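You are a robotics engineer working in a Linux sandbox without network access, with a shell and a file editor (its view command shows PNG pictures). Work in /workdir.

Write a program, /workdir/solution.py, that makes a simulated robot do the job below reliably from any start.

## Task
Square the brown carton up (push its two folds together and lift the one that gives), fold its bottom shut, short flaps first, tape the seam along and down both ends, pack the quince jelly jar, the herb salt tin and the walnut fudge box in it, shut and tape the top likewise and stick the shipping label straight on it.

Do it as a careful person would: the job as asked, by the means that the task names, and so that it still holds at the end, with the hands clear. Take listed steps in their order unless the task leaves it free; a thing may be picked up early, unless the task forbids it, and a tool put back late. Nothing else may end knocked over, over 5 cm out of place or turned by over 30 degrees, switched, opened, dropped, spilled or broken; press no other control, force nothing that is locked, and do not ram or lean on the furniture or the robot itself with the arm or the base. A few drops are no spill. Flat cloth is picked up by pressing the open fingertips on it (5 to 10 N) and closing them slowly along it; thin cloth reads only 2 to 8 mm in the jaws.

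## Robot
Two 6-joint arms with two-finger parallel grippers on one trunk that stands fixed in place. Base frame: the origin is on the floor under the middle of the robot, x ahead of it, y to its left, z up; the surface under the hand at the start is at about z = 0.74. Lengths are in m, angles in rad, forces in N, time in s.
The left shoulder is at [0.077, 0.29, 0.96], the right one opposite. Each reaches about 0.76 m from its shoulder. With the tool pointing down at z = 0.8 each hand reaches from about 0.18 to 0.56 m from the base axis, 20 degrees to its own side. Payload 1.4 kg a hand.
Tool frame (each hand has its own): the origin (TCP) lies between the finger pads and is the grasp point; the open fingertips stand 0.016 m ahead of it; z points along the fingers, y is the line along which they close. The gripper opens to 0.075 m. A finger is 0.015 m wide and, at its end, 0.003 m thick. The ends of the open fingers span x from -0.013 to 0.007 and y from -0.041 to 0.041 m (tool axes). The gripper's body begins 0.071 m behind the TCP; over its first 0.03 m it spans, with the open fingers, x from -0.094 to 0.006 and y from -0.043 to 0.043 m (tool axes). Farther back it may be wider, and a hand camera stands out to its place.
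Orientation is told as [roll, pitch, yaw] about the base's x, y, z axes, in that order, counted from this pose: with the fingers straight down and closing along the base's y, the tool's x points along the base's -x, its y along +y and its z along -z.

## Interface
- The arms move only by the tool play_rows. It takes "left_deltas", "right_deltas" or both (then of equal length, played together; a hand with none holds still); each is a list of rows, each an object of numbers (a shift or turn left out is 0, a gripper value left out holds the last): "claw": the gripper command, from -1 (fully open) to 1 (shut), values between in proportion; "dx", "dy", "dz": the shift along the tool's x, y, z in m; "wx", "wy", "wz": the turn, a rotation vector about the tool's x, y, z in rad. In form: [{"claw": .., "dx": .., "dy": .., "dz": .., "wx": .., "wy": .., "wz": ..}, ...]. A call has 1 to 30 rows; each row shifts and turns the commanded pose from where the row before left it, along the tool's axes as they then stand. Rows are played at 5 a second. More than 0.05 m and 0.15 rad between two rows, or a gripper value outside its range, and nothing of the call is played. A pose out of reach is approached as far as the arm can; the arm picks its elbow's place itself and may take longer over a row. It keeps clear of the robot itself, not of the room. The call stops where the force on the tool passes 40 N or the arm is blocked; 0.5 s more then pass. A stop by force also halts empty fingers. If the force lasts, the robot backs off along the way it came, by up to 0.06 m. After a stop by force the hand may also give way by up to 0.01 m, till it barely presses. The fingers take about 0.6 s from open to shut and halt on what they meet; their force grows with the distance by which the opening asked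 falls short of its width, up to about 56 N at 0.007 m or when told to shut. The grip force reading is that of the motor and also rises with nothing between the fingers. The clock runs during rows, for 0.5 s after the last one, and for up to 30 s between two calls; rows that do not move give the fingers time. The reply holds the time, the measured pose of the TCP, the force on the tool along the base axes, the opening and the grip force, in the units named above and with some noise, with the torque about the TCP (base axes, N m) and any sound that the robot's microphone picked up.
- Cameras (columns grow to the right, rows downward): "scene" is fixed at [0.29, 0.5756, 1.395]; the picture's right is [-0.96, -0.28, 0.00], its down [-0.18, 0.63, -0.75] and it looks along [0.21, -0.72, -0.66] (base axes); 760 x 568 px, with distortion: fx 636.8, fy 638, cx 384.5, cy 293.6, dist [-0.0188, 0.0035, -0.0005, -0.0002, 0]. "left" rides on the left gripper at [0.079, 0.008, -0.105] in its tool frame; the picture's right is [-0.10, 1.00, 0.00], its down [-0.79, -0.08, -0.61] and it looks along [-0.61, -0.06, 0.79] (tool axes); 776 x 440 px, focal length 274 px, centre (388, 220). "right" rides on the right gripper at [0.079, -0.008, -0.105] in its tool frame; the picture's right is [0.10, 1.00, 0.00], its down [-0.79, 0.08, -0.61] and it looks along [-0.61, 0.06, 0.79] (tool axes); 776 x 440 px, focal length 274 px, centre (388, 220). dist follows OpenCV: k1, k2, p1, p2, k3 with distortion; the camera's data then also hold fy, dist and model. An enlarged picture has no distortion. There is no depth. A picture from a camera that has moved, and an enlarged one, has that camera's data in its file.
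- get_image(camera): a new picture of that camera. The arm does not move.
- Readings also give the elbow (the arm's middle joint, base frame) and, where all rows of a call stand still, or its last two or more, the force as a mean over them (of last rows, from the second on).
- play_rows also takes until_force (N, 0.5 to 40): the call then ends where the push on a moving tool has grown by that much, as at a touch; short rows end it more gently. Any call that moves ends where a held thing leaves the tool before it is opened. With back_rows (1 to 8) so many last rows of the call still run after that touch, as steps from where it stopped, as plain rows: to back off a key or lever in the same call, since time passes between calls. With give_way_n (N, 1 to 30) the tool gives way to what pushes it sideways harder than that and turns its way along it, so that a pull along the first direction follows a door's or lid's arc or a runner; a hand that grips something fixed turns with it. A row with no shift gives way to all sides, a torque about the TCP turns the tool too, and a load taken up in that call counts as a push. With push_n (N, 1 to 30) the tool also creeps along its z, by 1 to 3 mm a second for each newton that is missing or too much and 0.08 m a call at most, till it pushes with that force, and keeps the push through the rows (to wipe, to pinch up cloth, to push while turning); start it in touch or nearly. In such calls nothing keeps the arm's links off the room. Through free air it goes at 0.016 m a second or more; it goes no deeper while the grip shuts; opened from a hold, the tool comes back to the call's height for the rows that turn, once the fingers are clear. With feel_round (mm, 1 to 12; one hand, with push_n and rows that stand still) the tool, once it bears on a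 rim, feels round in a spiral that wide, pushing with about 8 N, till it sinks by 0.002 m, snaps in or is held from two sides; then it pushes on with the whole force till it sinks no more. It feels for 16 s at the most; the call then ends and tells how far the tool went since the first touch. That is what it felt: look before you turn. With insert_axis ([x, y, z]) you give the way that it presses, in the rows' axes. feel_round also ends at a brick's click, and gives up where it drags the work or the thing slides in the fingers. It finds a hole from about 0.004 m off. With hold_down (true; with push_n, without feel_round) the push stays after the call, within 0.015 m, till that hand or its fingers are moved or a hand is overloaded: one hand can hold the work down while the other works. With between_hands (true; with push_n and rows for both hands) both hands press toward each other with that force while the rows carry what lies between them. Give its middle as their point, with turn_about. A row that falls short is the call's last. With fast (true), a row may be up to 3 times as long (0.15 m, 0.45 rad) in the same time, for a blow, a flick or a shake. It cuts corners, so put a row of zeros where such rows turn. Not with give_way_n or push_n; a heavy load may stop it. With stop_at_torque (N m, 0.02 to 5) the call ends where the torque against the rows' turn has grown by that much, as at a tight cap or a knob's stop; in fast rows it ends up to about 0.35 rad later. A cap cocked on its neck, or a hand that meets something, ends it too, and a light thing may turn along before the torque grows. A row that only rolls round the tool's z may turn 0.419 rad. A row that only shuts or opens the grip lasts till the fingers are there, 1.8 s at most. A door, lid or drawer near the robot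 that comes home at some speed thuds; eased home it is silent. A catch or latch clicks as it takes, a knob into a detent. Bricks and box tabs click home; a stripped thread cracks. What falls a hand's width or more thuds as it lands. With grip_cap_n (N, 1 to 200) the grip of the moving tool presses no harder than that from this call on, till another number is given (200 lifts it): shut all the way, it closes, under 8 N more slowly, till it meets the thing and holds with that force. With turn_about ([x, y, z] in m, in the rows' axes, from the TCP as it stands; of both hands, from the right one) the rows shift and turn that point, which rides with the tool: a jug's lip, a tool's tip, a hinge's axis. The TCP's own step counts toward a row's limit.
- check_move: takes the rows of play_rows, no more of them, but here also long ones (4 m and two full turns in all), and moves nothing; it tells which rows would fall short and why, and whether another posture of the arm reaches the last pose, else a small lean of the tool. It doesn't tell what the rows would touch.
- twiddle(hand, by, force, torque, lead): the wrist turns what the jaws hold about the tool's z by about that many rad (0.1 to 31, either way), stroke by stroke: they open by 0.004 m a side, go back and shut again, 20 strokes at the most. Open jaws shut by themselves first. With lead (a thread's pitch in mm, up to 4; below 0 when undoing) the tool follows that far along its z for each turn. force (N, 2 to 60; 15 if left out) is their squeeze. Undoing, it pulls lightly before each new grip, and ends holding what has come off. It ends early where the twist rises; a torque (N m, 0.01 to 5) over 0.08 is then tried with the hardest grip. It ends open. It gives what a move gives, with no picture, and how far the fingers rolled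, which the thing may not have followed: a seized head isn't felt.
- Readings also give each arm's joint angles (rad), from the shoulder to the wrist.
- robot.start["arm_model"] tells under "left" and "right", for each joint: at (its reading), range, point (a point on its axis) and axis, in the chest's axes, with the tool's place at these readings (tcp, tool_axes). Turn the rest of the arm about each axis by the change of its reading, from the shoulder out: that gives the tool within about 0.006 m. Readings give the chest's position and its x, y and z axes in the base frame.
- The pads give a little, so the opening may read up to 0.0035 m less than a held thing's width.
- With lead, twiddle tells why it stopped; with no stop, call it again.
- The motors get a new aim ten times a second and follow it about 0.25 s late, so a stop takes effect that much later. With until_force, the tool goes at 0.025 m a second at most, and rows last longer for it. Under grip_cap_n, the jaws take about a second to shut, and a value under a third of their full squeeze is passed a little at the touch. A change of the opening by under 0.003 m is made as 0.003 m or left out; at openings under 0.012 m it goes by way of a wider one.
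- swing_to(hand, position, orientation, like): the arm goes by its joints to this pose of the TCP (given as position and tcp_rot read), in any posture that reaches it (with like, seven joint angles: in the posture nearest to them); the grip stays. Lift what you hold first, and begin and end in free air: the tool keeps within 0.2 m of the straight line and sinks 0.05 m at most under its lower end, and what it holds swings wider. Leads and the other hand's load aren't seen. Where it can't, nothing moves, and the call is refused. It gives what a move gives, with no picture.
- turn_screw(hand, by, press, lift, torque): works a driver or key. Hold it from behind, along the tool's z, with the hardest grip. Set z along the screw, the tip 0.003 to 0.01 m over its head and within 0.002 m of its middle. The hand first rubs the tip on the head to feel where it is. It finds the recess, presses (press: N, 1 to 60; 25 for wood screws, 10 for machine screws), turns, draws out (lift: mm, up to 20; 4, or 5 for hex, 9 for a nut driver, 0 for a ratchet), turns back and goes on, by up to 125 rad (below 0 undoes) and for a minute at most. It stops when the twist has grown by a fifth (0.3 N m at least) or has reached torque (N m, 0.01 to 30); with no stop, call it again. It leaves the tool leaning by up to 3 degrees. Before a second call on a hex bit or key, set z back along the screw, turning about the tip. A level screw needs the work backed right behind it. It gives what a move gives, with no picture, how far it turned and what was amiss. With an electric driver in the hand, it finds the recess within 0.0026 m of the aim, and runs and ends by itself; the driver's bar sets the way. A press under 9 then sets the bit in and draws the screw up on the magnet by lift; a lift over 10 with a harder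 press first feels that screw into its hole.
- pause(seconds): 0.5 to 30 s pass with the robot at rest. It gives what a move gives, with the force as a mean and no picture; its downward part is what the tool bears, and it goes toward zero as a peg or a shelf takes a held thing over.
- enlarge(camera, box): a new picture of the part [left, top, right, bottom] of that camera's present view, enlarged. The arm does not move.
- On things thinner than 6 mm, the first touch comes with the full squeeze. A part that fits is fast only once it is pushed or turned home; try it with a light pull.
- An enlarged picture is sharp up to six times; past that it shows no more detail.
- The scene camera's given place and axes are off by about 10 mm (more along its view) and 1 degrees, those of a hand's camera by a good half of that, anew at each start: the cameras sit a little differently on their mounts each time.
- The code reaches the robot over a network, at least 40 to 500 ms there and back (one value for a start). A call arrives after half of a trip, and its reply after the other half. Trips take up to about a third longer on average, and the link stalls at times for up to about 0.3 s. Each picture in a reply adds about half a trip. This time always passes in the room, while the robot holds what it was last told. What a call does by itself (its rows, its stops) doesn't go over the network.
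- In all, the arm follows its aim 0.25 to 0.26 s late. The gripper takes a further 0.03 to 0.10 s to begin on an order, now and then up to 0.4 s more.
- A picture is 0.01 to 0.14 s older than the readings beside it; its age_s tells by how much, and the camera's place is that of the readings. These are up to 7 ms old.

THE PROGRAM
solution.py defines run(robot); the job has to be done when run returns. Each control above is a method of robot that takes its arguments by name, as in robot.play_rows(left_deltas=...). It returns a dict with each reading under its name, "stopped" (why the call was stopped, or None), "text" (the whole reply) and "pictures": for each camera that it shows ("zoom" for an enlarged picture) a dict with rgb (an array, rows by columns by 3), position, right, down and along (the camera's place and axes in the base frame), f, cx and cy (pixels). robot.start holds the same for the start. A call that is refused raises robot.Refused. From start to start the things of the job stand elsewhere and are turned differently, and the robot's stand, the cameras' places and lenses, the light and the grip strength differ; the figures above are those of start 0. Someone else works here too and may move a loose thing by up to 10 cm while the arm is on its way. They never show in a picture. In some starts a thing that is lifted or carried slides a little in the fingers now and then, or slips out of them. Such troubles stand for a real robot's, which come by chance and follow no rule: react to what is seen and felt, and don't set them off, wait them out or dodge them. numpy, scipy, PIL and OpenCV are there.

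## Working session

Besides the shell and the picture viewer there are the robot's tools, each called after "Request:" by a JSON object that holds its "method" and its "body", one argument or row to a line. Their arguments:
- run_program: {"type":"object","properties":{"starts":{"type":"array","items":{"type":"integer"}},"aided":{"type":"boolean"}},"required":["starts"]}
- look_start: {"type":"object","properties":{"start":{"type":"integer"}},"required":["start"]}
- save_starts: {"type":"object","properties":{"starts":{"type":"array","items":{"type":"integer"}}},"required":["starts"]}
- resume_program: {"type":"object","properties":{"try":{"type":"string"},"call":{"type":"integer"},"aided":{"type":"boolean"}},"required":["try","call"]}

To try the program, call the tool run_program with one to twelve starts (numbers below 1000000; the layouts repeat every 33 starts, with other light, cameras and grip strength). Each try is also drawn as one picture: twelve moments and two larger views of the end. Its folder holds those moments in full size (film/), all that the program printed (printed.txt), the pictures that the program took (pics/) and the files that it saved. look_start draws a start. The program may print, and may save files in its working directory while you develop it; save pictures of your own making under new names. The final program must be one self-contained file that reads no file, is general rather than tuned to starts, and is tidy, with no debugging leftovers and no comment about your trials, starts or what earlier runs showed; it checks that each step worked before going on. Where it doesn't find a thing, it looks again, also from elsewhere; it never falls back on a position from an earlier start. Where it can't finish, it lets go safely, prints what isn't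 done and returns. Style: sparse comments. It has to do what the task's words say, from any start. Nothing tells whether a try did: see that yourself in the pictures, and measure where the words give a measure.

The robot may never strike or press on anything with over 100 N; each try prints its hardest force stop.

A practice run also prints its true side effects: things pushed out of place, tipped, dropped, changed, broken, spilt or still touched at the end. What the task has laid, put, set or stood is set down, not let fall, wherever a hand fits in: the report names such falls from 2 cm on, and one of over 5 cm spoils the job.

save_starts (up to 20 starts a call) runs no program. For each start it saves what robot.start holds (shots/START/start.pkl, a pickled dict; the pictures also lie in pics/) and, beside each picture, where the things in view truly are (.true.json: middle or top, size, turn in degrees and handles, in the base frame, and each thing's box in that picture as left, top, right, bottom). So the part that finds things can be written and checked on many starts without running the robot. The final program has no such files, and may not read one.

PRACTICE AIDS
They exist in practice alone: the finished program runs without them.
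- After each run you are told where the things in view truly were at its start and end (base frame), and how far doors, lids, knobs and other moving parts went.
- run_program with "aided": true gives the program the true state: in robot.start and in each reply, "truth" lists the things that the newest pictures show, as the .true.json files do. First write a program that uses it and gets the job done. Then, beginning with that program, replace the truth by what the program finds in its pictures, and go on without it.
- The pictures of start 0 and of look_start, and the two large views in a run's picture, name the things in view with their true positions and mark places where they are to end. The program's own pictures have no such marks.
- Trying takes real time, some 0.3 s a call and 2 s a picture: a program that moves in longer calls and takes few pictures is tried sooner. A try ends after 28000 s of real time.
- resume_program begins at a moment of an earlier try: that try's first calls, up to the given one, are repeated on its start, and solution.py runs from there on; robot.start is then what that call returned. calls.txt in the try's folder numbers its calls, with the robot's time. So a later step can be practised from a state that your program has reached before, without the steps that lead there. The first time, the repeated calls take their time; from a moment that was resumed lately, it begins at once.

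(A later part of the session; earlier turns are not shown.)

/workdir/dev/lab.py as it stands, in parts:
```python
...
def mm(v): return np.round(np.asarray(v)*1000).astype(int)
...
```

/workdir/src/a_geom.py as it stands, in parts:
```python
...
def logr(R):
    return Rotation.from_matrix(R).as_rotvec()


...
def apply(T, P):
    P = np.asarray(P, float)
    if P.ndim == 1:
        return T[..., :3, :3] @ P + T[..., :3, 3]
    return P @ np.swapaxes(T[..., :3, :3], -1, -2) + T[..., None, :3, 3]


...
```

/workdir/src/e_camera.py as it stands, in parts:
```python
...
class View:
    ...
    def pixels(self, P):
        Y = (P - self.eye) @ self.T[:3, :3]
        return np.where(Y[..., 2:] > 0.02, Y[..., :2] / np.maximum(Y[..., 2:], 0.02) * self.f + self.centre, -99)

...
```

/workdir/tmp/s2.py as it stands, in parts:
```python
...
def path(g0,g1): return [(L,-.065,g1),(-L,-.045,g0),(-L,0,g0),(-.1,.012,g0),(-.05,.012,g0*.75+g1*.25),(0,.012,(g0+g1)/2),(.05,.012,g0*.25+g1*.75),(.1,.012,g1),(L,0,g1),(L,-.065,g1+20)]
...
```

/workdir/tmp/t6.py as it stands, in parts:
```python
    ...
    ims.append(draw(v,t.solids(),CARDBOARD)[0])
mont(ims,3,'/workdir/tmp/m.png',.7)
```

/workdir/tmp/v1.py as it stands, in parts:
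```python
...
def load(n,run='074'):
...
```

```bash
cd /workdir; grep -h "turn\b\|(turn\|turn_over" runs/075_start3/printed.txt | cut -c1-220; grep -h "pin \|touch\|opened\|open_up\|(20" runs/075_start3/printed.txt | cut -c1-220
```

```text
[346 706s] (turn 10) [ 432 -161  883] yaw=133 up=-0.99 wall=88.5 bb=90 fb=90 lb=90 rb=90 l:[112  -9 -79] e=[  9  -8 -13] r:[-110    6  -73] e=[ 3  4 -9]
[348 709s] (turn 36) [ 416 -176  864] yaw=118 up=-0.96 wall=91.5  l:[112  -4 -39] e=[  7  -8 -10] r:[-112  -14  -31] e=[-1  3 -6]
[350 712s] (turn 65) [ 425 -175  846] yaw=106 up=-0.92 wall=91.5  l:[110   3 -39] e=[  6   0 -11] r:[-113  -14  -31] e=[-1  8 -1]
[352 714s] (turn 90) [ 411 -176  795] yaw=104 up=-1.00 wall=91.5  l:[111   1 -39] e=[10 -1 -8] r:[-113  -14  -34] e=[ 2 13 -3]
[367 749s] turn_over [ 412 -178  795] yaw=104 up=-1.00 wall=91.5  | err=[ 2.9 -1.1 -0.2] rot=[-0.  -0.   0.9] wall-0.8  slr:0.48/2.0 slrr:0.47/2.0 slrrl:0.49/1.8 slrrlr:0.54/1.5 
[75 173s] open_up [ 447 -250  746] yaw=-90 up=0.00 wall=2.0  | err=[-1.6  0.1 -0.2] rot=[-0.1  0.   0.4] wall+0.0  slr:0.75/1.4 
[85 187s] (pin -0.0000 0.0034) [ 451 -252  746] yaw=-91 up=-0.00 wall=2.0  l:[  20 -126    3] e=[-3 -1  0] r:[258 -85  40] e=[  3 -11   0]
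[90 197s] (opened) [ 454 -251  746] yaw=-91 up=0.00 wall=2.0  l:[  21 -126    4] e=[-1  1  1] r:[ 74 -92 127] e=[ -5 -12  -2]
[99 215s] open_up [ 454 -252  746] yaw=-90 up=0.00 wall=2.0  | err=[ 1.6  0.1 -0.2] rot=[-0.1  0.  -0.1] wall+0.0  sr:0.58/1.9 srr:0.79/1.2 
[106 228s] open_up [ 454 -252  746] yaw=-91 up=-0.00 wall=2.0  | err=[-1.1  2.  -0.2] rot=[-0.1 -0.   0.8] wall+0.0  slr:0.55/1.5 slrr:0.60/1.2 
[116 241s] (pin -0.0003 0.0003) [ 458 -251  746] yaw=-92 up=0.00 wall=2.0  l:[  20 -130    0] e=[-6 -5 -3] r:[262 -79  38] e=[  3 -10  -2]
[124 251s] (pin -0.0003 0.0031) [ 460 -252  746] yaw=-92 up=-0.00 wall=2.0  l:[  24 -129    3] e=[-1 -1  0] r:[262 -82  38] e=[  4 -11  -2]
[129 260s] (opened) [ 461 -252  746] yaw=-92 up=0.00 wall=2.0  l:[  25 -128    3] e=[1 0 0] r:[ 75 -92 128] e=[ -5 -12  -1]
[138 278s] open_up [ 462 -253  746] yaw=-92 up=0.00 wall=2.0  | err=[ 1.2  0.2 -0.2] rot=[-0.1  0.   0.2] wall+0.0  sr:0.55/1.2 srr:0.77/1.2 
[145 291s] open_up [ 462 -253  746] yaw=-92 up=0.00 wall=2.0  | err=[ 1.1  1.  -0.2] rot=[-0.1  0.   0.3] wall+0.0  slr:0.55/1.5 slrr:0.63/1.2 
[155 305s] (pin -0.0000 0.0033) [ 467 -255  746] yaw=-93 up=0.00 wall=2.0  l:[  20 -126    3] e=[-2 -3  0] r:[261 -77  40] e=[ 5 -5  0]
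[160 314s] (opened) [ 475 -161  815] yaw=-91 up=0.00 wall=102.8 rb=5 l:[  21 -126    4] e=[-2  1  1] r:[ 81 -92 126] e=[ -1 -10  -3]
[170 333s] open_up [ 497 -217  795] yaw=-107 up=-0.00 wall=45.1  | err=[-0.7  1.4 -0. ] rot=[ 0.  -0.1  0.1] wall+0.1  slr:0.29/4.5 slrr:0.66/1.7 
```

```bash
cd /workdir; cat src/e_camera.py src/f_survey.py; ls runs/076_start7/pics | sed -n 1,400p | tr '\n' ' ' | cut -c1-1500
```

```text
# ---------------------------------------------------------------- pictures

def camera_pose(data):
    u, _, v = np.linalg.svd(np.c_[data['right'], data['down'], data['along']])
    return pose(u @ v, data['position'])


def polygon(solid):
    _, half, radius = solid
    if not radius:
        return half[:2] * [[1, 1], [-1, 1], [-1, -1], [1, -1]]
    return rings([0, 0], radius + half[0], [0], 24)[:, :2]


def pierces(solids, eye, rays):
    """Which of the rays from the eye meet a solid."""
    hit = np.zeros(len(rays), bool)
    for solid in solids:
        frame, half, _ = solid
        corners = polygon(solid)
        outward = unit(np.cross(np.c_[np.roll(corners, -1, 0) - corners, np.zeros(len(corners))], EZ))
        normals = np.vstack([outward, EZ, -EZ])
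        room = np.r_[(outward[:, :2] * corners).sum(1), half[2], half[2]] - normals @ apply(frame, eye)
        slope = normals @ frame[:3, :3] @ rays.T
        t = room[:, None] / np.where(slope == 0, 1e-12, slope)
        hit |= np.where(slope < 0, t, 0).max(0) < np.where(slope >= 0, t, np.inf).min(0)
    return hit


def outline(solids, eye, spacing):
    """Points on the solids' joint outline as the eye sees it, the way out at each, and the solid it belongs to."""
    points, directions, owners = [], [], []
    for k, solid in enumerate(solids):
        flat = polygon(solid)
        low, high = (apply(inv(solid[0]), np.c_[flat, np.full(len(flat), s * solid[1][2])]) for s in (-1, 1))
        starts = np.vstack([low, high, low])
        spans = np.vstack([np.roll(low, -1, 0), np.roll(high, -1, 0), high]) - starts
        counts = np.round(np.linalg.norm(spans, axis=1) / spacing + 0.25 * bool(solid[2])).astype(int)
        edge = np.repeat(np.arange(len(counts)), counts)
        part = (np.arange(len(edge)) - (np.cumsum(counts) - counts)[edge] + 0.5) / counts[edge]
        points.append(starts[edge] + spans[edge] * part[:, None])
        directions.append(spans[edge])
        owners.append(np.full(len(edge), k))
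    P = np.vstack(points)
    side = unit(np.cross(np.vstack(directions), P - eye))
    one, other = (pierces(solids, eye, P + s * 1e-4 * side - eye) for s in (1, -1))
    keep = one != other
    return P[keep], np.where(one[:, None], -side, side)[keep], np.concatenate(owners)[keep]


class View:
    """A picture as logarithms (red over green, green over blue, lightness), without what the robot hides."""

    def __init__(self, camera, data, T, blockers):
        self.camera, self.T, self.rgb = camera, T, data['rgb']
        self.f, self.centre = data['f'], np.array([data['cx'], data['cy']]) - 0.5
        height, width = self.rgb.shape[:2]
        rows, columns = grid(np.arange(1.5, height, 4), np.arange(1.5, width, 4))
        hidden = pierces(blockers, self.eye, self.rays(np.c_[columns, rows]) @ T[:3, :3].T)
        hidden = cv2.dilate(hidden.reshape(len(set(rows)), -1).astype(np.uint8), np.ones((3, 3)))
        self.free = cv2.resize(hidden, (width, height), interpolation=cv2.INTER_NEAREST) == 0
        red, green, blue = np.log(cv2.GaussianBlur(self.rgb.astype(np.float32), (0, 0), 0.6) + 4).transpose(2, 0, 1)
        self.colour = np.dstack([red - green, green - blue, (red + green + blue) / 3])
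        self.colour[~self.free] = np.nan

    @property
    def eye(self):
        return self.T[:3, 3]

    def rays(self, pixels):
        return np.c_[(pixels - self.centre) / self.f, np.ones(len(pixels))]

    def pixels(self, P):
        Y = (P - self.eye) @ self.T[:3, :3]
        return np.where(Y[..., 2:] > 0.02, Y[..., :2] / np.maximum(Y[..., 2:], 0.02) * self.f + self.centre, -99)

    def pixel_size(self, P):
        return np.linalg.norm(P - self.eye, axis=-1) / self.f

    def tinted(self, tint, blur=0.0):
        F = self.colour @ np.float32(tint)
        if blur > 0.8:
            weight = cv2.GaussianBlur(self.free.astype(np.float32), (0, 0), blur)
            F = np.where(self.free, cv2.GaussianBlur(np.nan_to_num(F), (0, 0), blur) / (weight + 1e-6), np.nan)
        return F

    def read(self, F, P, order=1):
        return map_coordinates(F, np.moveaxis(self.pixels(P)[..., ::-1], -1, 0), order=order, cval=np.nan)

    def edges(self, solids, tint, reach):
        """Outline points in view, their ways out, solids, and how far out the tint drops (nan where it doesn't)."""
        P, side, owner = outline(solids, self.eye, 0.006)
        if not len(P):
            return P, side, owner, np.zeros(0)
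        half = np.maximum(reach / 5, 1.6 * self.pixel_size(P))[:, None, None]
        F = self.tinted(tint, 0.35 * np.median(half[:, 0, 0] / self.pixel_size(P)))
        across = np.linspace(-reach, reach, 25)
        line = P[:, None] + across[:, None] * side[:, None]
        along = unit(np.cross(side, P - self.eye))[:, None] * 0.0015
        drop = sum(self.read(F, line + k * along - half * side[:, None]) -
                   self.read(F, line + k * along + half * side[:, None]) for k in (-1, 0, 1)) / 3
        seen = np.isfinite(drop[:, 9:16]).all(1)
        drop = drop[seen]
        k = np.clip(np.nan_to_num(np.minimum(drop, 1 + drop / 9) * (1 - 0.4 * (across / reach) ** 2)).argmax(1), 3, 21)
        near = np.take_along_axis(drop, k[:, None] + np.arange(-3, 4), 1)
        peak = np.nan_to_num(near).argmax(1)
        a, b, c = np.take_along_axis(near, np.clip(peak, 1, 5)[:, None] + np.arange(-1, 2), 1).T
        offset = across[k + peak - 3] + (a - c) / np.minimum(a - 2 * b + c, -1e-9) * reach / 24
        return P[seen], side[seen], owner[seen], np.where((b > 0.35) & (b >= a) & (b >= c), offset, np.nan)


def scan(views, model, guesses, radius, step):
    """The best of the guesses (x, y, ...), each shifted all over a disc, and how much of its outline is there.

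    model(guess) lists the parts of a thing, each as its solids and the tint under which they stand out.
    """
    dx, dy = grid(*[np.arange(-round(radius / step), round(radius / step) + 1) * step] * 2)
    shifts = np.c_[dx, dy, 0 * dx][np.hypot(dx, dy) <= radius + 1e-6]
    middle = np.r_[guesses[0][:2], TABLE]
    maps = [[view.tinted(tint, 0.35 * step / view.pixel_size(middle)) for view in views]
            for _, tint in model(guesses[0])]
    best = (-1, guesses[0])
    for x in guesses:
        found, seen = 0, 25
        for (solids, _), pictures in zip(model(x), maps):
            for view, F in zip(views, pictures):
                P, side, _ = (part[::1 + len(part) // 40] for part in outline(solids, view.eye, 0.008))
                inner, outer = (view.read(F, P + s * step * side + shifts[:, None], 0) for s in (-0.9, 0.9))
                drop = np.clip(inner - outer, -0.5, 1) - 0.6 * np.clip(np.abs(inner - outer) - 3, 0, 1)
                found, seen = found + np.nansum(drop, 1), seen + np.isfinite(drop).sum(1)
        k = np.argmax(found / seen)
        if (found / seen)[k] > best[0]:
            best = ((found / seen)[k], np.r_[x[:2] + shifts[k, :2], x[2:]])
    return best[1], best[0]


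def fit(views, model, x, spread, reaches=(.012, .008, .004, .003)):
    """Fits a model's outline to the views. Returns its numbers, the share of outline found, and their errors."""
    x, first, prior = np.array(x, float), np.array(x, float), np.array(spread) ** -2.0
    for reach in reaches:
        slopes, offsets, weights = [], [], []
        for (solids, tint), *others in zip(model(x), *(model(x + d) for d in np.eye(len(x)) * 1e-5)):
            moves = [inv(np.array([s[0] for s in other])) @ np.array([s[0] for s in solids]) for other, _ in others]
            for view in views:
                P, side, owner, offset = view.edges(solids, tint, reach)
                slopes.append(np.array([((M[owner, :3, :3] @ P[..., None])[..., 0] + M[owner, :3, 3] - P) * side
                                        for M in moves]).sum(-1).T / 1e-5)
                offsets.append(offset)
                weights.append(np.full(len(P), 0.0012 ** -2 * 8 / (30 + len(P))))
        J, offset, weight = np.vstack(slopes), np.concatenate(offsets), np.concatenate(weights)
        weight, offset = np.where(np.isfinite(offset), weight, 0), np.nan_to_num(offset, nan=1.0)
        step = np.zeros(len(x))
        for _ in range(6):
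            w = weight / (1 + ((offset - J @ step) / (reach / 3 + 0.0005)) ** 2) ** 2
            H = J.T @ (J * w[:, None]) + np.diag(prior)
            step = np.linalg.solve(H, J.T @ (w * offset) + prior * (first - x))
        x = x + step
    share = (np.abs(offset - J @ step) < 0.0025).sum() / (len(offset) + 5)
    return x, share, np.sqrt(np.diag(np.linalg.inv(H)))


def view_pose(rig, hand, target, direction, distance, spread=24):
    """A free pose from which the hand's camera sees the target, beside the fingers, along about that direction."""
    arm = rig[hand]
    sight = axes(direction, [.3, .5, .1])
    sights, cost = variants(sight, (sight[:, 0], spread), (sight[:, 1], spread), weight=0.6)
    sights, cost = sights[::3], cost[::3]
    u, v, roll = grid((-.5, 0, .5), (-.45, -.25), rad(np.arange(0, 360, 20)))
    inside = rz(roll) @ np.array([axes([a, b, 1], EX).T for a, b in zip(u, v)])
    cameras = pose(sights[:, None] @ inside, (target - sights[:, :, 2] * distance)[:, None])
    options = cameras.reshape(-1, 4, 4) @ inv(arm.mount @ arm.lens)
    cost = (cost[:, None] + abs(u) * 0.2).ravel()
    cost += 0.05 * np.abs(ik(hand, options)[0] - ik(hand, arm.aim)[0]).max(1)
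    points = np.vstack([hand_points(OPEN), arm.load])
    return options[select(hand, 'look', options, [(np.eye(4), rig.solids(hand))], points, cost, 0.03)]
# ---------------------------------------------------------------- getting to know the robot and the table

ASIDE = {hand: fk(hand, np.array([-.7, -.3, 1.9, 1.1, 1.57, 0])) for hand in HANDS}
UNKNOWN = {'low': box(np.eye(4), [.2, -1, .7], [1.2, 1, .85]), 'far': box(np.eye(4), [.6, -1, .7], [1.2, 1, 1.1])}
SIGHTS = {'right': [(.45, -.17)] * 8 + [(.45, -.55)] * 2, 'left': [(.45, -.15)] * 8 + [(.45, .15)] * 2}


def survey_poses(rig, hand):
    """Postures as unlike one another as can be, from each of which the camera looks at the table."""
    q = np.random.default_rng(0).uniform([-.7, -.6, .9, -.8, .6, -1.8], [1.2, 1.1, 2.5, 1.35, 2.5, 1.8], (60000, 6))
    T = fk(hand, q)
    q = q[(T[:, 2, 3] > 0.88) & (T[:, 0, 3] > 0.24) & (T[:, 2, 2] < -0.3)]
    chosen = []
    for target in SIGHTS[hand][::-1]:
        u, v, depth = apply(inv(fk(hand, q) @ rig[hand].lens), [*target, TABLE]).T
        good = q[(abs(u) < 0.45 * depth) & (abs(v / depth + 0.28) < 0.17) & (abs(depth - 0.37) < 0.11)][:600]
        good = good[clearance(hand, good, hand_points(OPEN), rig.solids(hand), most=0.05) > 0.035]
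        others = np.array(chosen or [good.mean(0)])
        chosen.append(good[np.linalg.norm((good[:, None] - others) * [2, 2, 2, 1.5, 1.5, 1], axis=2).min(1).argmax()])
    order = [ik(hand, rig[hand].aim)[0]]
    while chosen:
        order.append(chosen.pop(int(np.argmin(np.linalg.norm(np.array(chosen) - order[-1], axis=1)))))
    return fk(hand, np.array(order[1:]))


def look_around(rig):
    """Views from the hands, the joint angles read at each, and views from the scene camera."""
    views, angles, scenes = [], [], [rig.view('scene', margin=0.015)]
    rig.things['unknown'] = UNKNOWN
    rig.travel(**ASIDE, jaws=dict.fromkeys(HANDS, OPEN))
    for hand in HANDS:
        for T in survey_poses(rig, hand):
            rig.travel(**{hand: T})
            views.append(rig.view(hand, margin=0.004))
            angles.append(rig[hand].joints())
        rig.travel(**{hand: ASIDE[hand]})
    del rig.things['unknown']
    return views, np.array(angles), scenes + [rig.view('scene', margin=0.015)]


# How far off may be: each arm's joints and camera, the trunk, and the flat carton.
DOUBT = np.r_[np.tile(np.r_[rad([.8, .8, 1, 1.5, 2, 4]), [.006] * 3, rad([.5] * 3)], 2),
              [.01] * 3, rad([1.2] * 3), 1, 1, 1]
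ROUNDS = ((15, 0), (5, 0), (3, 0), (8, .03), (6, .02), (4, .012), (2, .008), (1.2, .004), (.8, .003))


def skew(A, B, u, v):
    """By what angle the rays u and v of the cameras A and B miss each other."""
    u, v, t = (A[..., :3, :3] @ u[..., None])[..., 0], (B[..., :3, :3] @ v[..., None])[..., 0], (B - A)[..., :3, 3]
    a, b = np.cross(t, u), np.cross(t, v)
    return (a * v).sum(1) / np.sqrt((a * a + b * b).sum(1))


def matches(views):
    """Pairs of views and their rays to the same features."""
    sift, rays, looks, pairs = cv2.SIFT_create(1500, contrastThreshold=0.012), [], [], []
    for view in views:
        mask = cv2.erode(view.free.astype(np.uint8), np.ones((13, 13)))
        spots, look = sift.detectAndCompute(cv2.cvtColor(view.rgb, cv2.COLOR_RGB2GRAY), mask)
        rays.append(view.rays(np.array([spot.pt for spot in spots]) - 0.25))
        looks.append(np.sqrt(look / look.sum(1, keepdims=True)))
    for i, j in zip(*np.triu_indices(len(views), 1)):
        unlike = 2 - 2 * looks[i] @ looks[j].T
        first, second = np.partition(unlike, 1, axis=1)[:, :2].T
        mate = unlike.argmin(1)
        sure = (first < 0.6 * second) & (unlike.argmin(0)[mate] == np.arange(len(mate)))
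        u, v = rays[i][sure], rays[j][mate[sure]]
        near = np.abs(skew(views[i].T, views[j].T, u, v)) < 0.15
        u, v = u[near], v[near]
        if len(u) >= 12:
            agree = cv2.findEssentialMat(u[:, :2], v[:, :2], np.eye(3), cv2.RANSAC, .999, 1.2 / views[i].f)[1]
            if agree is not None and agree.sum() >= 10:
                pairs += [(i, j, u[k], v[k]) for k in np.flatnonzero(agree)[::1 + agree.sum() // 40]]
    need(len(pairs) > 200, 'the cameras see too little to be calibrated')
    return [np.array(column) for column in zip(*pairs)]


def calibrate(rig, views, angles):
    """Finds the joints' offsets and the cameras' true places from features and from the flat carton's outline."""
    i, j, u, v = matches(views)

    def trunk(x):
        return nudge(shift(EZ * 0.96), x[24:30]) @ shift(-EZ * 0.96)

    def cameras(x):
        return np.vstack([trunk(x) @ nudge(fk(hand, q + y[:6]), y[6:]) @ rig[hand].lens
                          for hand, q, y in zip(HANDS, np.split(angles, 2), np.split(x[:24], 2))])

    def misses(x, sightings):
        C = cameras(x)
        parts = [skew(C[i], C[j], u, v) * views[0].f]
        for k, P, normals in sightings:
            Y = apply(inv(C[k]) @ planar(*x[30:]), P)
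            parts.append((unit(Y) * normals).sum(1) * views[k].f)
        return np.concatenate(parts)

    def sighting(k, reach):
        P, side, _, offset = views[k].edges(*flat_carton(x[30:])[0], reach)
        P, side, offset = (part[np.isfinite(offset)] for part in (P, side, offset))
        normals = unit(np.cross(P + side * offset[:, None] - views[k].eye, np.cross(side, P - views[k].eye)))
        return k, apply(inv(planar(*x[30:])), P), normals @ views[k].T[:3, :3]

    x = np.zeros(33)
    for scale, reach in ROUNDS:
        if reach and not x[30:].any():
            x[30:] = find_flat(views)
        sightings = [sighting(k, reach) for k in range(len(views)) if reach]
        for _ in range(2):
            r = misses(x, sightings)
            J = np.array([misses(x + d, sightings) - r for d in np.eye(33) * 1e-6]).T / 1e-6
            w = 0.3 / (scale ** 2 + r ** 2)
            x -= np.linalg.solve(J.T @ (J * w[:, None]) + np.diag(DOUBT ** -2), J.T @ (w * r) + x / DOUBT ** 2)
        for view, T in zip(views, cameras(x)):
            view.T = T
    need(np.median(np.abs(r)) < 1, 'the cameras could not be calibrated')
    for arm, y in zip(rig.arms.values(), (x[:12], x[12:24])):
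        arm.offsets, arm.mount, arm.trunk = y[:6], nudge(np.eye(4), y[6:]), trunk(x)
        arm.sync()
    rig.debug_cal(x, r[:len(i)], r[len(i):])
    return x[30:]


def align_scene(views, parts, middle):
    """The correction of the scene camera's place under which the outlines of the known parts fit its views."""
    def motion(x):
        return pose(rotv(x[3:]), x[:3]) @ shift(-middle)

    def model(x):
        return [([(frame @ inv(motion(x)), *size) for frame, *size in solids], tint) for solids, tint in parts]

    x = scan(views, model, [np.r_[middle, 0, 0, 0]], 0.06, 0.006)[0]
    return inv(motion(fit(views, model, x, (.02, .02, .015, .015, .015, .02), (.012, .012, .008, .005, .003, .003))[0]))
000_left.json 000_left.png 000_right.json 000_right.png 000_scene.json 000_scene.png 001_zoom.json 001_zoom.png 005_left.json 005_left.png 007_left.json 007_left.png 010_left.json 010_left.png 012_left.json 012_left.png 015_left.json 015_left.png 017_left.json 017_left.png 020_left.json 020_left.png 023_left.json 023_left.png 025_left.json 025_left.png 028_left.json 028_left.png 032_right.json 032_right.png 035_right.json 035_right.png 037_right.json 037_right.png 040_right.json 040_right.png 043_right.json 043_right.png 046_right.json 046_right.png 048_right.json 048_right.png 051_right.json 051_right.png 053_right.json 053_right.png 056_right.json 056_right.png 058_zoom.json 058_zoom.png 061_right.json 061_right.png 074_right.json 074_right.png 077_left.json 077_left.png 090_left.json 090_left.png 093_zoom.json 093_zoom.png 094_left.json 094_left.png 096_right.json 096_right.png 105_zoom.json 105_zoom.png 106_left.json 106_left.png 107_right.json 107_right.png 109_zoom.json 109_zoom.png 110_left.json 110_left.png 111_right.json 111_right.png 123_scene.json 123_scene.png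 131_scene.json 131_scene.png 139_scene.json 139_scene.png 147_scene.json 147_scene.png 149_zoom.json 149_zoom.png 150_left.json 150_left.png 151_right.json 151_right.png 157_scene.json 157_scene.png 159_scene.json 159_scene.png 161_scene.json 161_scene.png 163_scene.json 163_scene.png 166_scene.json 166_scene.png 168_zoom.json 168_zoom.png 169_left.json 169_left.png 170_right.json 170_right.png 172_zoom.json
```

```bash
cd /workdir; cat > tmp/t8.py <<'E'
import sys; sys.path.insert(0,'/workdir/dev')
from lab import *
out=[]
for f in sys.argv[2:]:
    views,g,r,t=pickle.load(open(f'runs/{sys.argv[1]}/fit_{f}.pkl','rb'))
    v=[v for v in views if v.camera=='left'][0]
    c=v.pixels(apply(t.frame,[.022,-.124,.004])); k=5
    x0,y0=int(c[0])-60,int(c[1])-50
    im=cv2.resize(v.rgb[y0:y0+100,x0:x0+120],None,fx=k,fy=k,interpolation=cv2.INTER_CUBIC)
    im=(255*(im/255.)**.6).astype(np.uint8).copy()
    for y,z,col in((-.1265,.0035,(255,0,0)),(-.1225,None,(0,255,0))):
        for x in np.arange(-.02,.037,.004):
            p=v.pixels(apply(t.frame,[x,y,z if z else .007+(x+.105)*.035])); cv2.circle(im,tuple(int(a) for a in (p-[x0,y0]+.5)*k),2,col,-1)
    cv2.putText(im,f,(5,20),0,.7,(255,255,255),2); out.append(im)
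while len(out)%3: out.append(0*im)
cv2.imwrite('tmp/m.png',np.vstack([np.hstack(out[i:i+3]) for i in range(0,len(out),3)])[...,::-1])
E
python tmp/t8.py 076_start7 128 189 324 385 490 543
```

```text
(no output)
```

View /workdir/tmp/m.png

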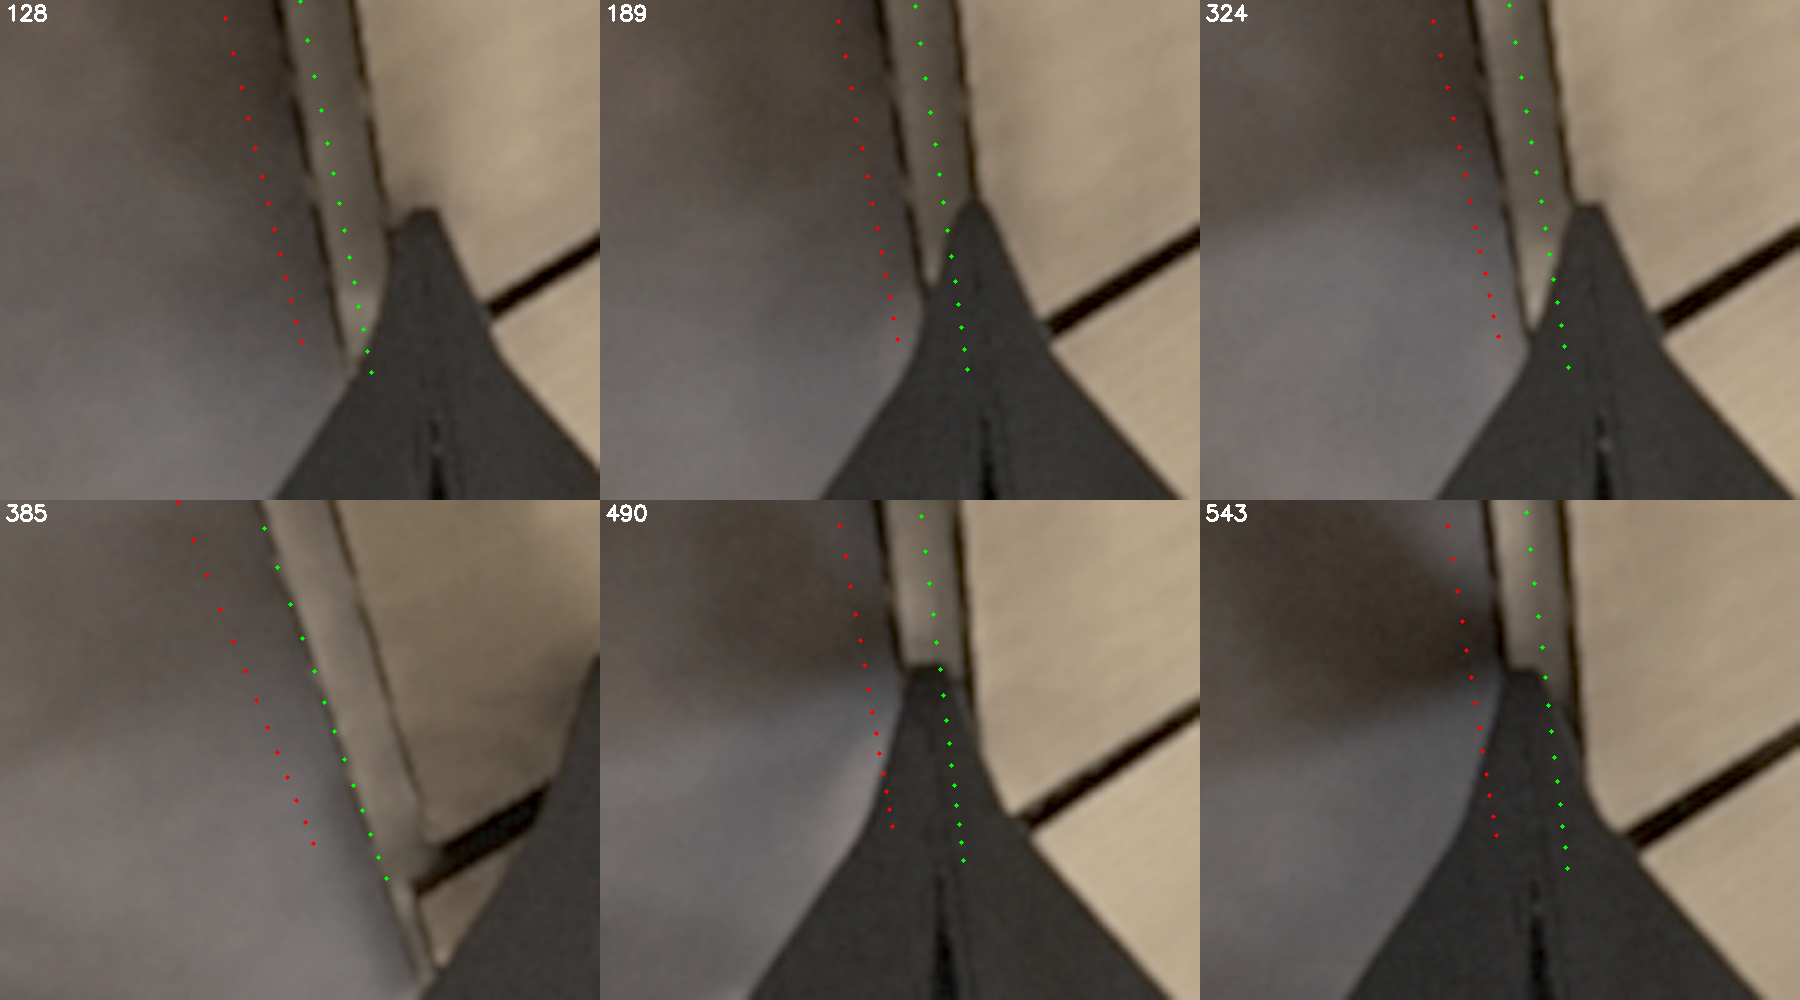

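```bash
cd /workdir; cat > tmp/t9.py <<'E'
import sys; sys.path.insert(0,'/workdir/dev')
from lab import *
import json
out=[]
for run in sys.argv[1:]:
    m=pickle.load(open(f'runs/{run}/mark_s0.pkl','rb'))
    for h in HANDS:
        a=m['arms'][h]; fs=sorted(glob.glob(f'runs/{run}/pics/0[0-5]*_{h}.png'))[1:11]
        I=np.array([cv2.imread(f) for f in fs]); im=np.percentile(I,80,axis=0).astype(np.uint8)
        cam=inv(a.mount@a.lens); nom=inv(a.lens); row=[]
        for s in(-1,1):
            P=np.array([[x,s*(.0376+t),.016] for x in(-.002,.007) for t in(0,.003)])
            px=lambda T:(lambda Y:Y[:,:2]/Y[:,2:]*274+[387.5,219.5])(apply(T,P))
            c=px(nom).mean(0).astype(int); k=3; x0,y0=c-[50,35]
            o=cv2.resize(im[y0:y0+90,x0:x0+100],None,fx=k,fy=k,interpolation=cv2.INTER_CUBIC); o=(255*(o/255.)**.6).astype(np.uint8).copy()
            for T,col in((cam,(0,255,0)),(nom,(0,0,255))):
                for p in px(T): cv2.circle(o,tuple(int(v) for v in (p-[x0,y0]+.5)*k),2,col,-1)
            out.append(o)
        print(run,h,mm(a.mount[:3,3]),deg(logr(a.mount[:3,:3])).round(1),deg(a.offsets).round(1))
cv2.imwrite('tmp/m.png',np.vstack([np.hstack(out[i:i+4]) for i in range(0,len(out),4)]))
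E
ls runs/07*/mark_s0.pkl; python tmp/t9.py 076_start7 076_start0 075_start3
```

```text
runs/075_start3/mark_s0.pkl
runs/076_start0/mark_s0.pkl
runs/076_start7/mark_s0.pkl
076_start7 left [ 2 -7 -1] [0.3 0.4 0. ] [ 1.7  1.3 -1.7 -2.9  0.2  1.2]
076_start7 right [ 4 -6  9] [-0.4 -0.4  0.1] [-3.1  0.7  0.1  0.5 -2.9  2. ]
076_start0 left [ 7 -3 -1] [0.2 0.7 0. ] [ 0.5  1.9 -1.3  0.1 -2.   0.3]
076_start0 right [6 1 6] [-0.7  0.3 -0. ] [-1.8  0.7  0.9  0.6 -1.  -0.7]
075_start3 left [-6  3 10] [-0.4  0.1 -0. ] [ 1.   2.1 -1.4 -0.6  1.7  0.6]
075_start3 right [ 2 -5  1] [-0.  -0.1 -0.1] [-0.7  0.7  0.6 -1.7 -1.5 -5.4]
```

View /workdir/tmp/m.png

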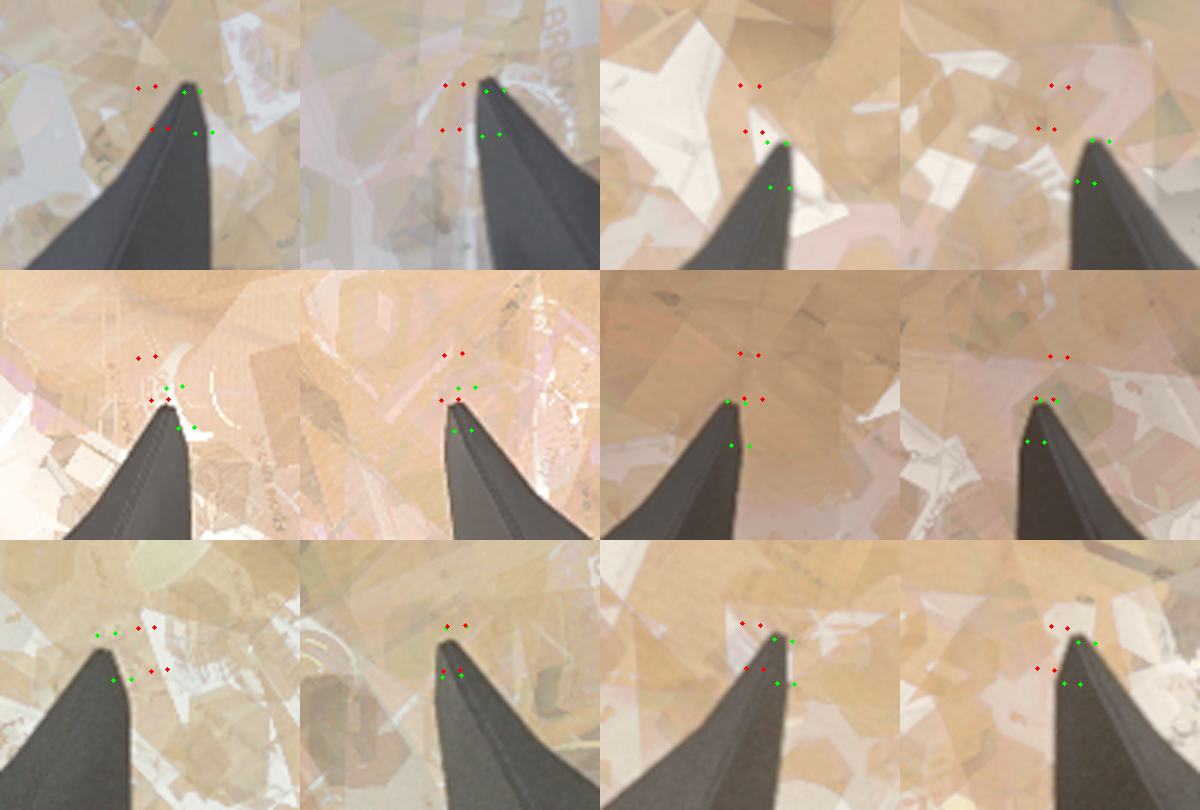

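```bash
cd /workdir; ls runs/076_start7 | grep -v "^fit_\|^see_" | tr '\n' ' '; sed -n 790,810p runs/076_start7/calls.txt | cut -c1-400; cat > tmp/t10.py <<'E'
import sys; sys.path.insert(0,'/workdir/dev')
from lab import *
import json
m=pickle.load(open('runs/076_start7/mark_s4.pkl','rb'))
print({k:type(v).__name__ for k,v in m.items()})
E
python tmp/t10.py; ls runs/076_start7/pics | awk -F_ '$1>=830 && $1<=900' | grep png | tr '\n' ' '
```

```text
calls.txt film film.png mark_half.pkl mark_ready0.pkl mark_s0.pkl mark_s1.pkl mark_s2.pkl mark_s3.pkl mark_s4.pkl mark_short0.pkl mark_stood.pkl pics printed.txt solution.py tape_783_21_-100.pkl tape_788_6_-10.pkl tape_791_6_-15.pkl 790 1360.7 s get_image
791 1364.2 s play_rows
792 1370.3 s play_rows
793 1370.7 s enlarge
794 1371.4 s get_image
795 1373.5 s play_rows
796 1374.8 s play_rows
797 1376.1 s play_rows
798 1377.6 s play_rows
799 1379.5 s play_rows
800 1380.0 s get_image
801 1382.7 s play_rows
802 1383.1 s get_image
803 1386.0 s play_rows
804 1386.4 s get_image
805 1388.9 s play_rows
806 1389.2 s get_image
807 1391.1 s play_rows
808 1393.0 s play_rows
809 1398.8 s play_rows
810 1399.2 s enlarge
{'n': 'int', 't': 'float', 'truth': 'dict', 'tc': 'Carton', 'M': 'ndarray', 'fits': 'list', 'arms': 'dict', 'things': 'dict', 'snaps': 'int', 'scene': 'dict', 'scene_fix': 'ndarray', 'places': 'dict', 'carton': 'Carton', 'outcomes': 'tuple', 'table': 'ndarray', 'width': 'float64', 'home': 'ndarray', 'label': 'NoneType', 'cur': 'str'}
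831_scene.png 833_scene.png 835_scene.png 837_scene.png 841_zoom.png 842_left.png 843_right.png 845_zoom.png 846_left.png 847_right.png 849_right.png 856_scene.png 858_scene.png 860_scene.png 862_scene.png 866_zoom.png 867_left.png 868_right.png 870_zoom.png 871_left.png 872_right.png 874_right.png 881_scene.png 883_scene.png 885_scene.png 887_scene.png 891_zoom.png 892_left.png 893_right.png 895_zoom.png 896_left.png 897_right.png 899_right.png 
```

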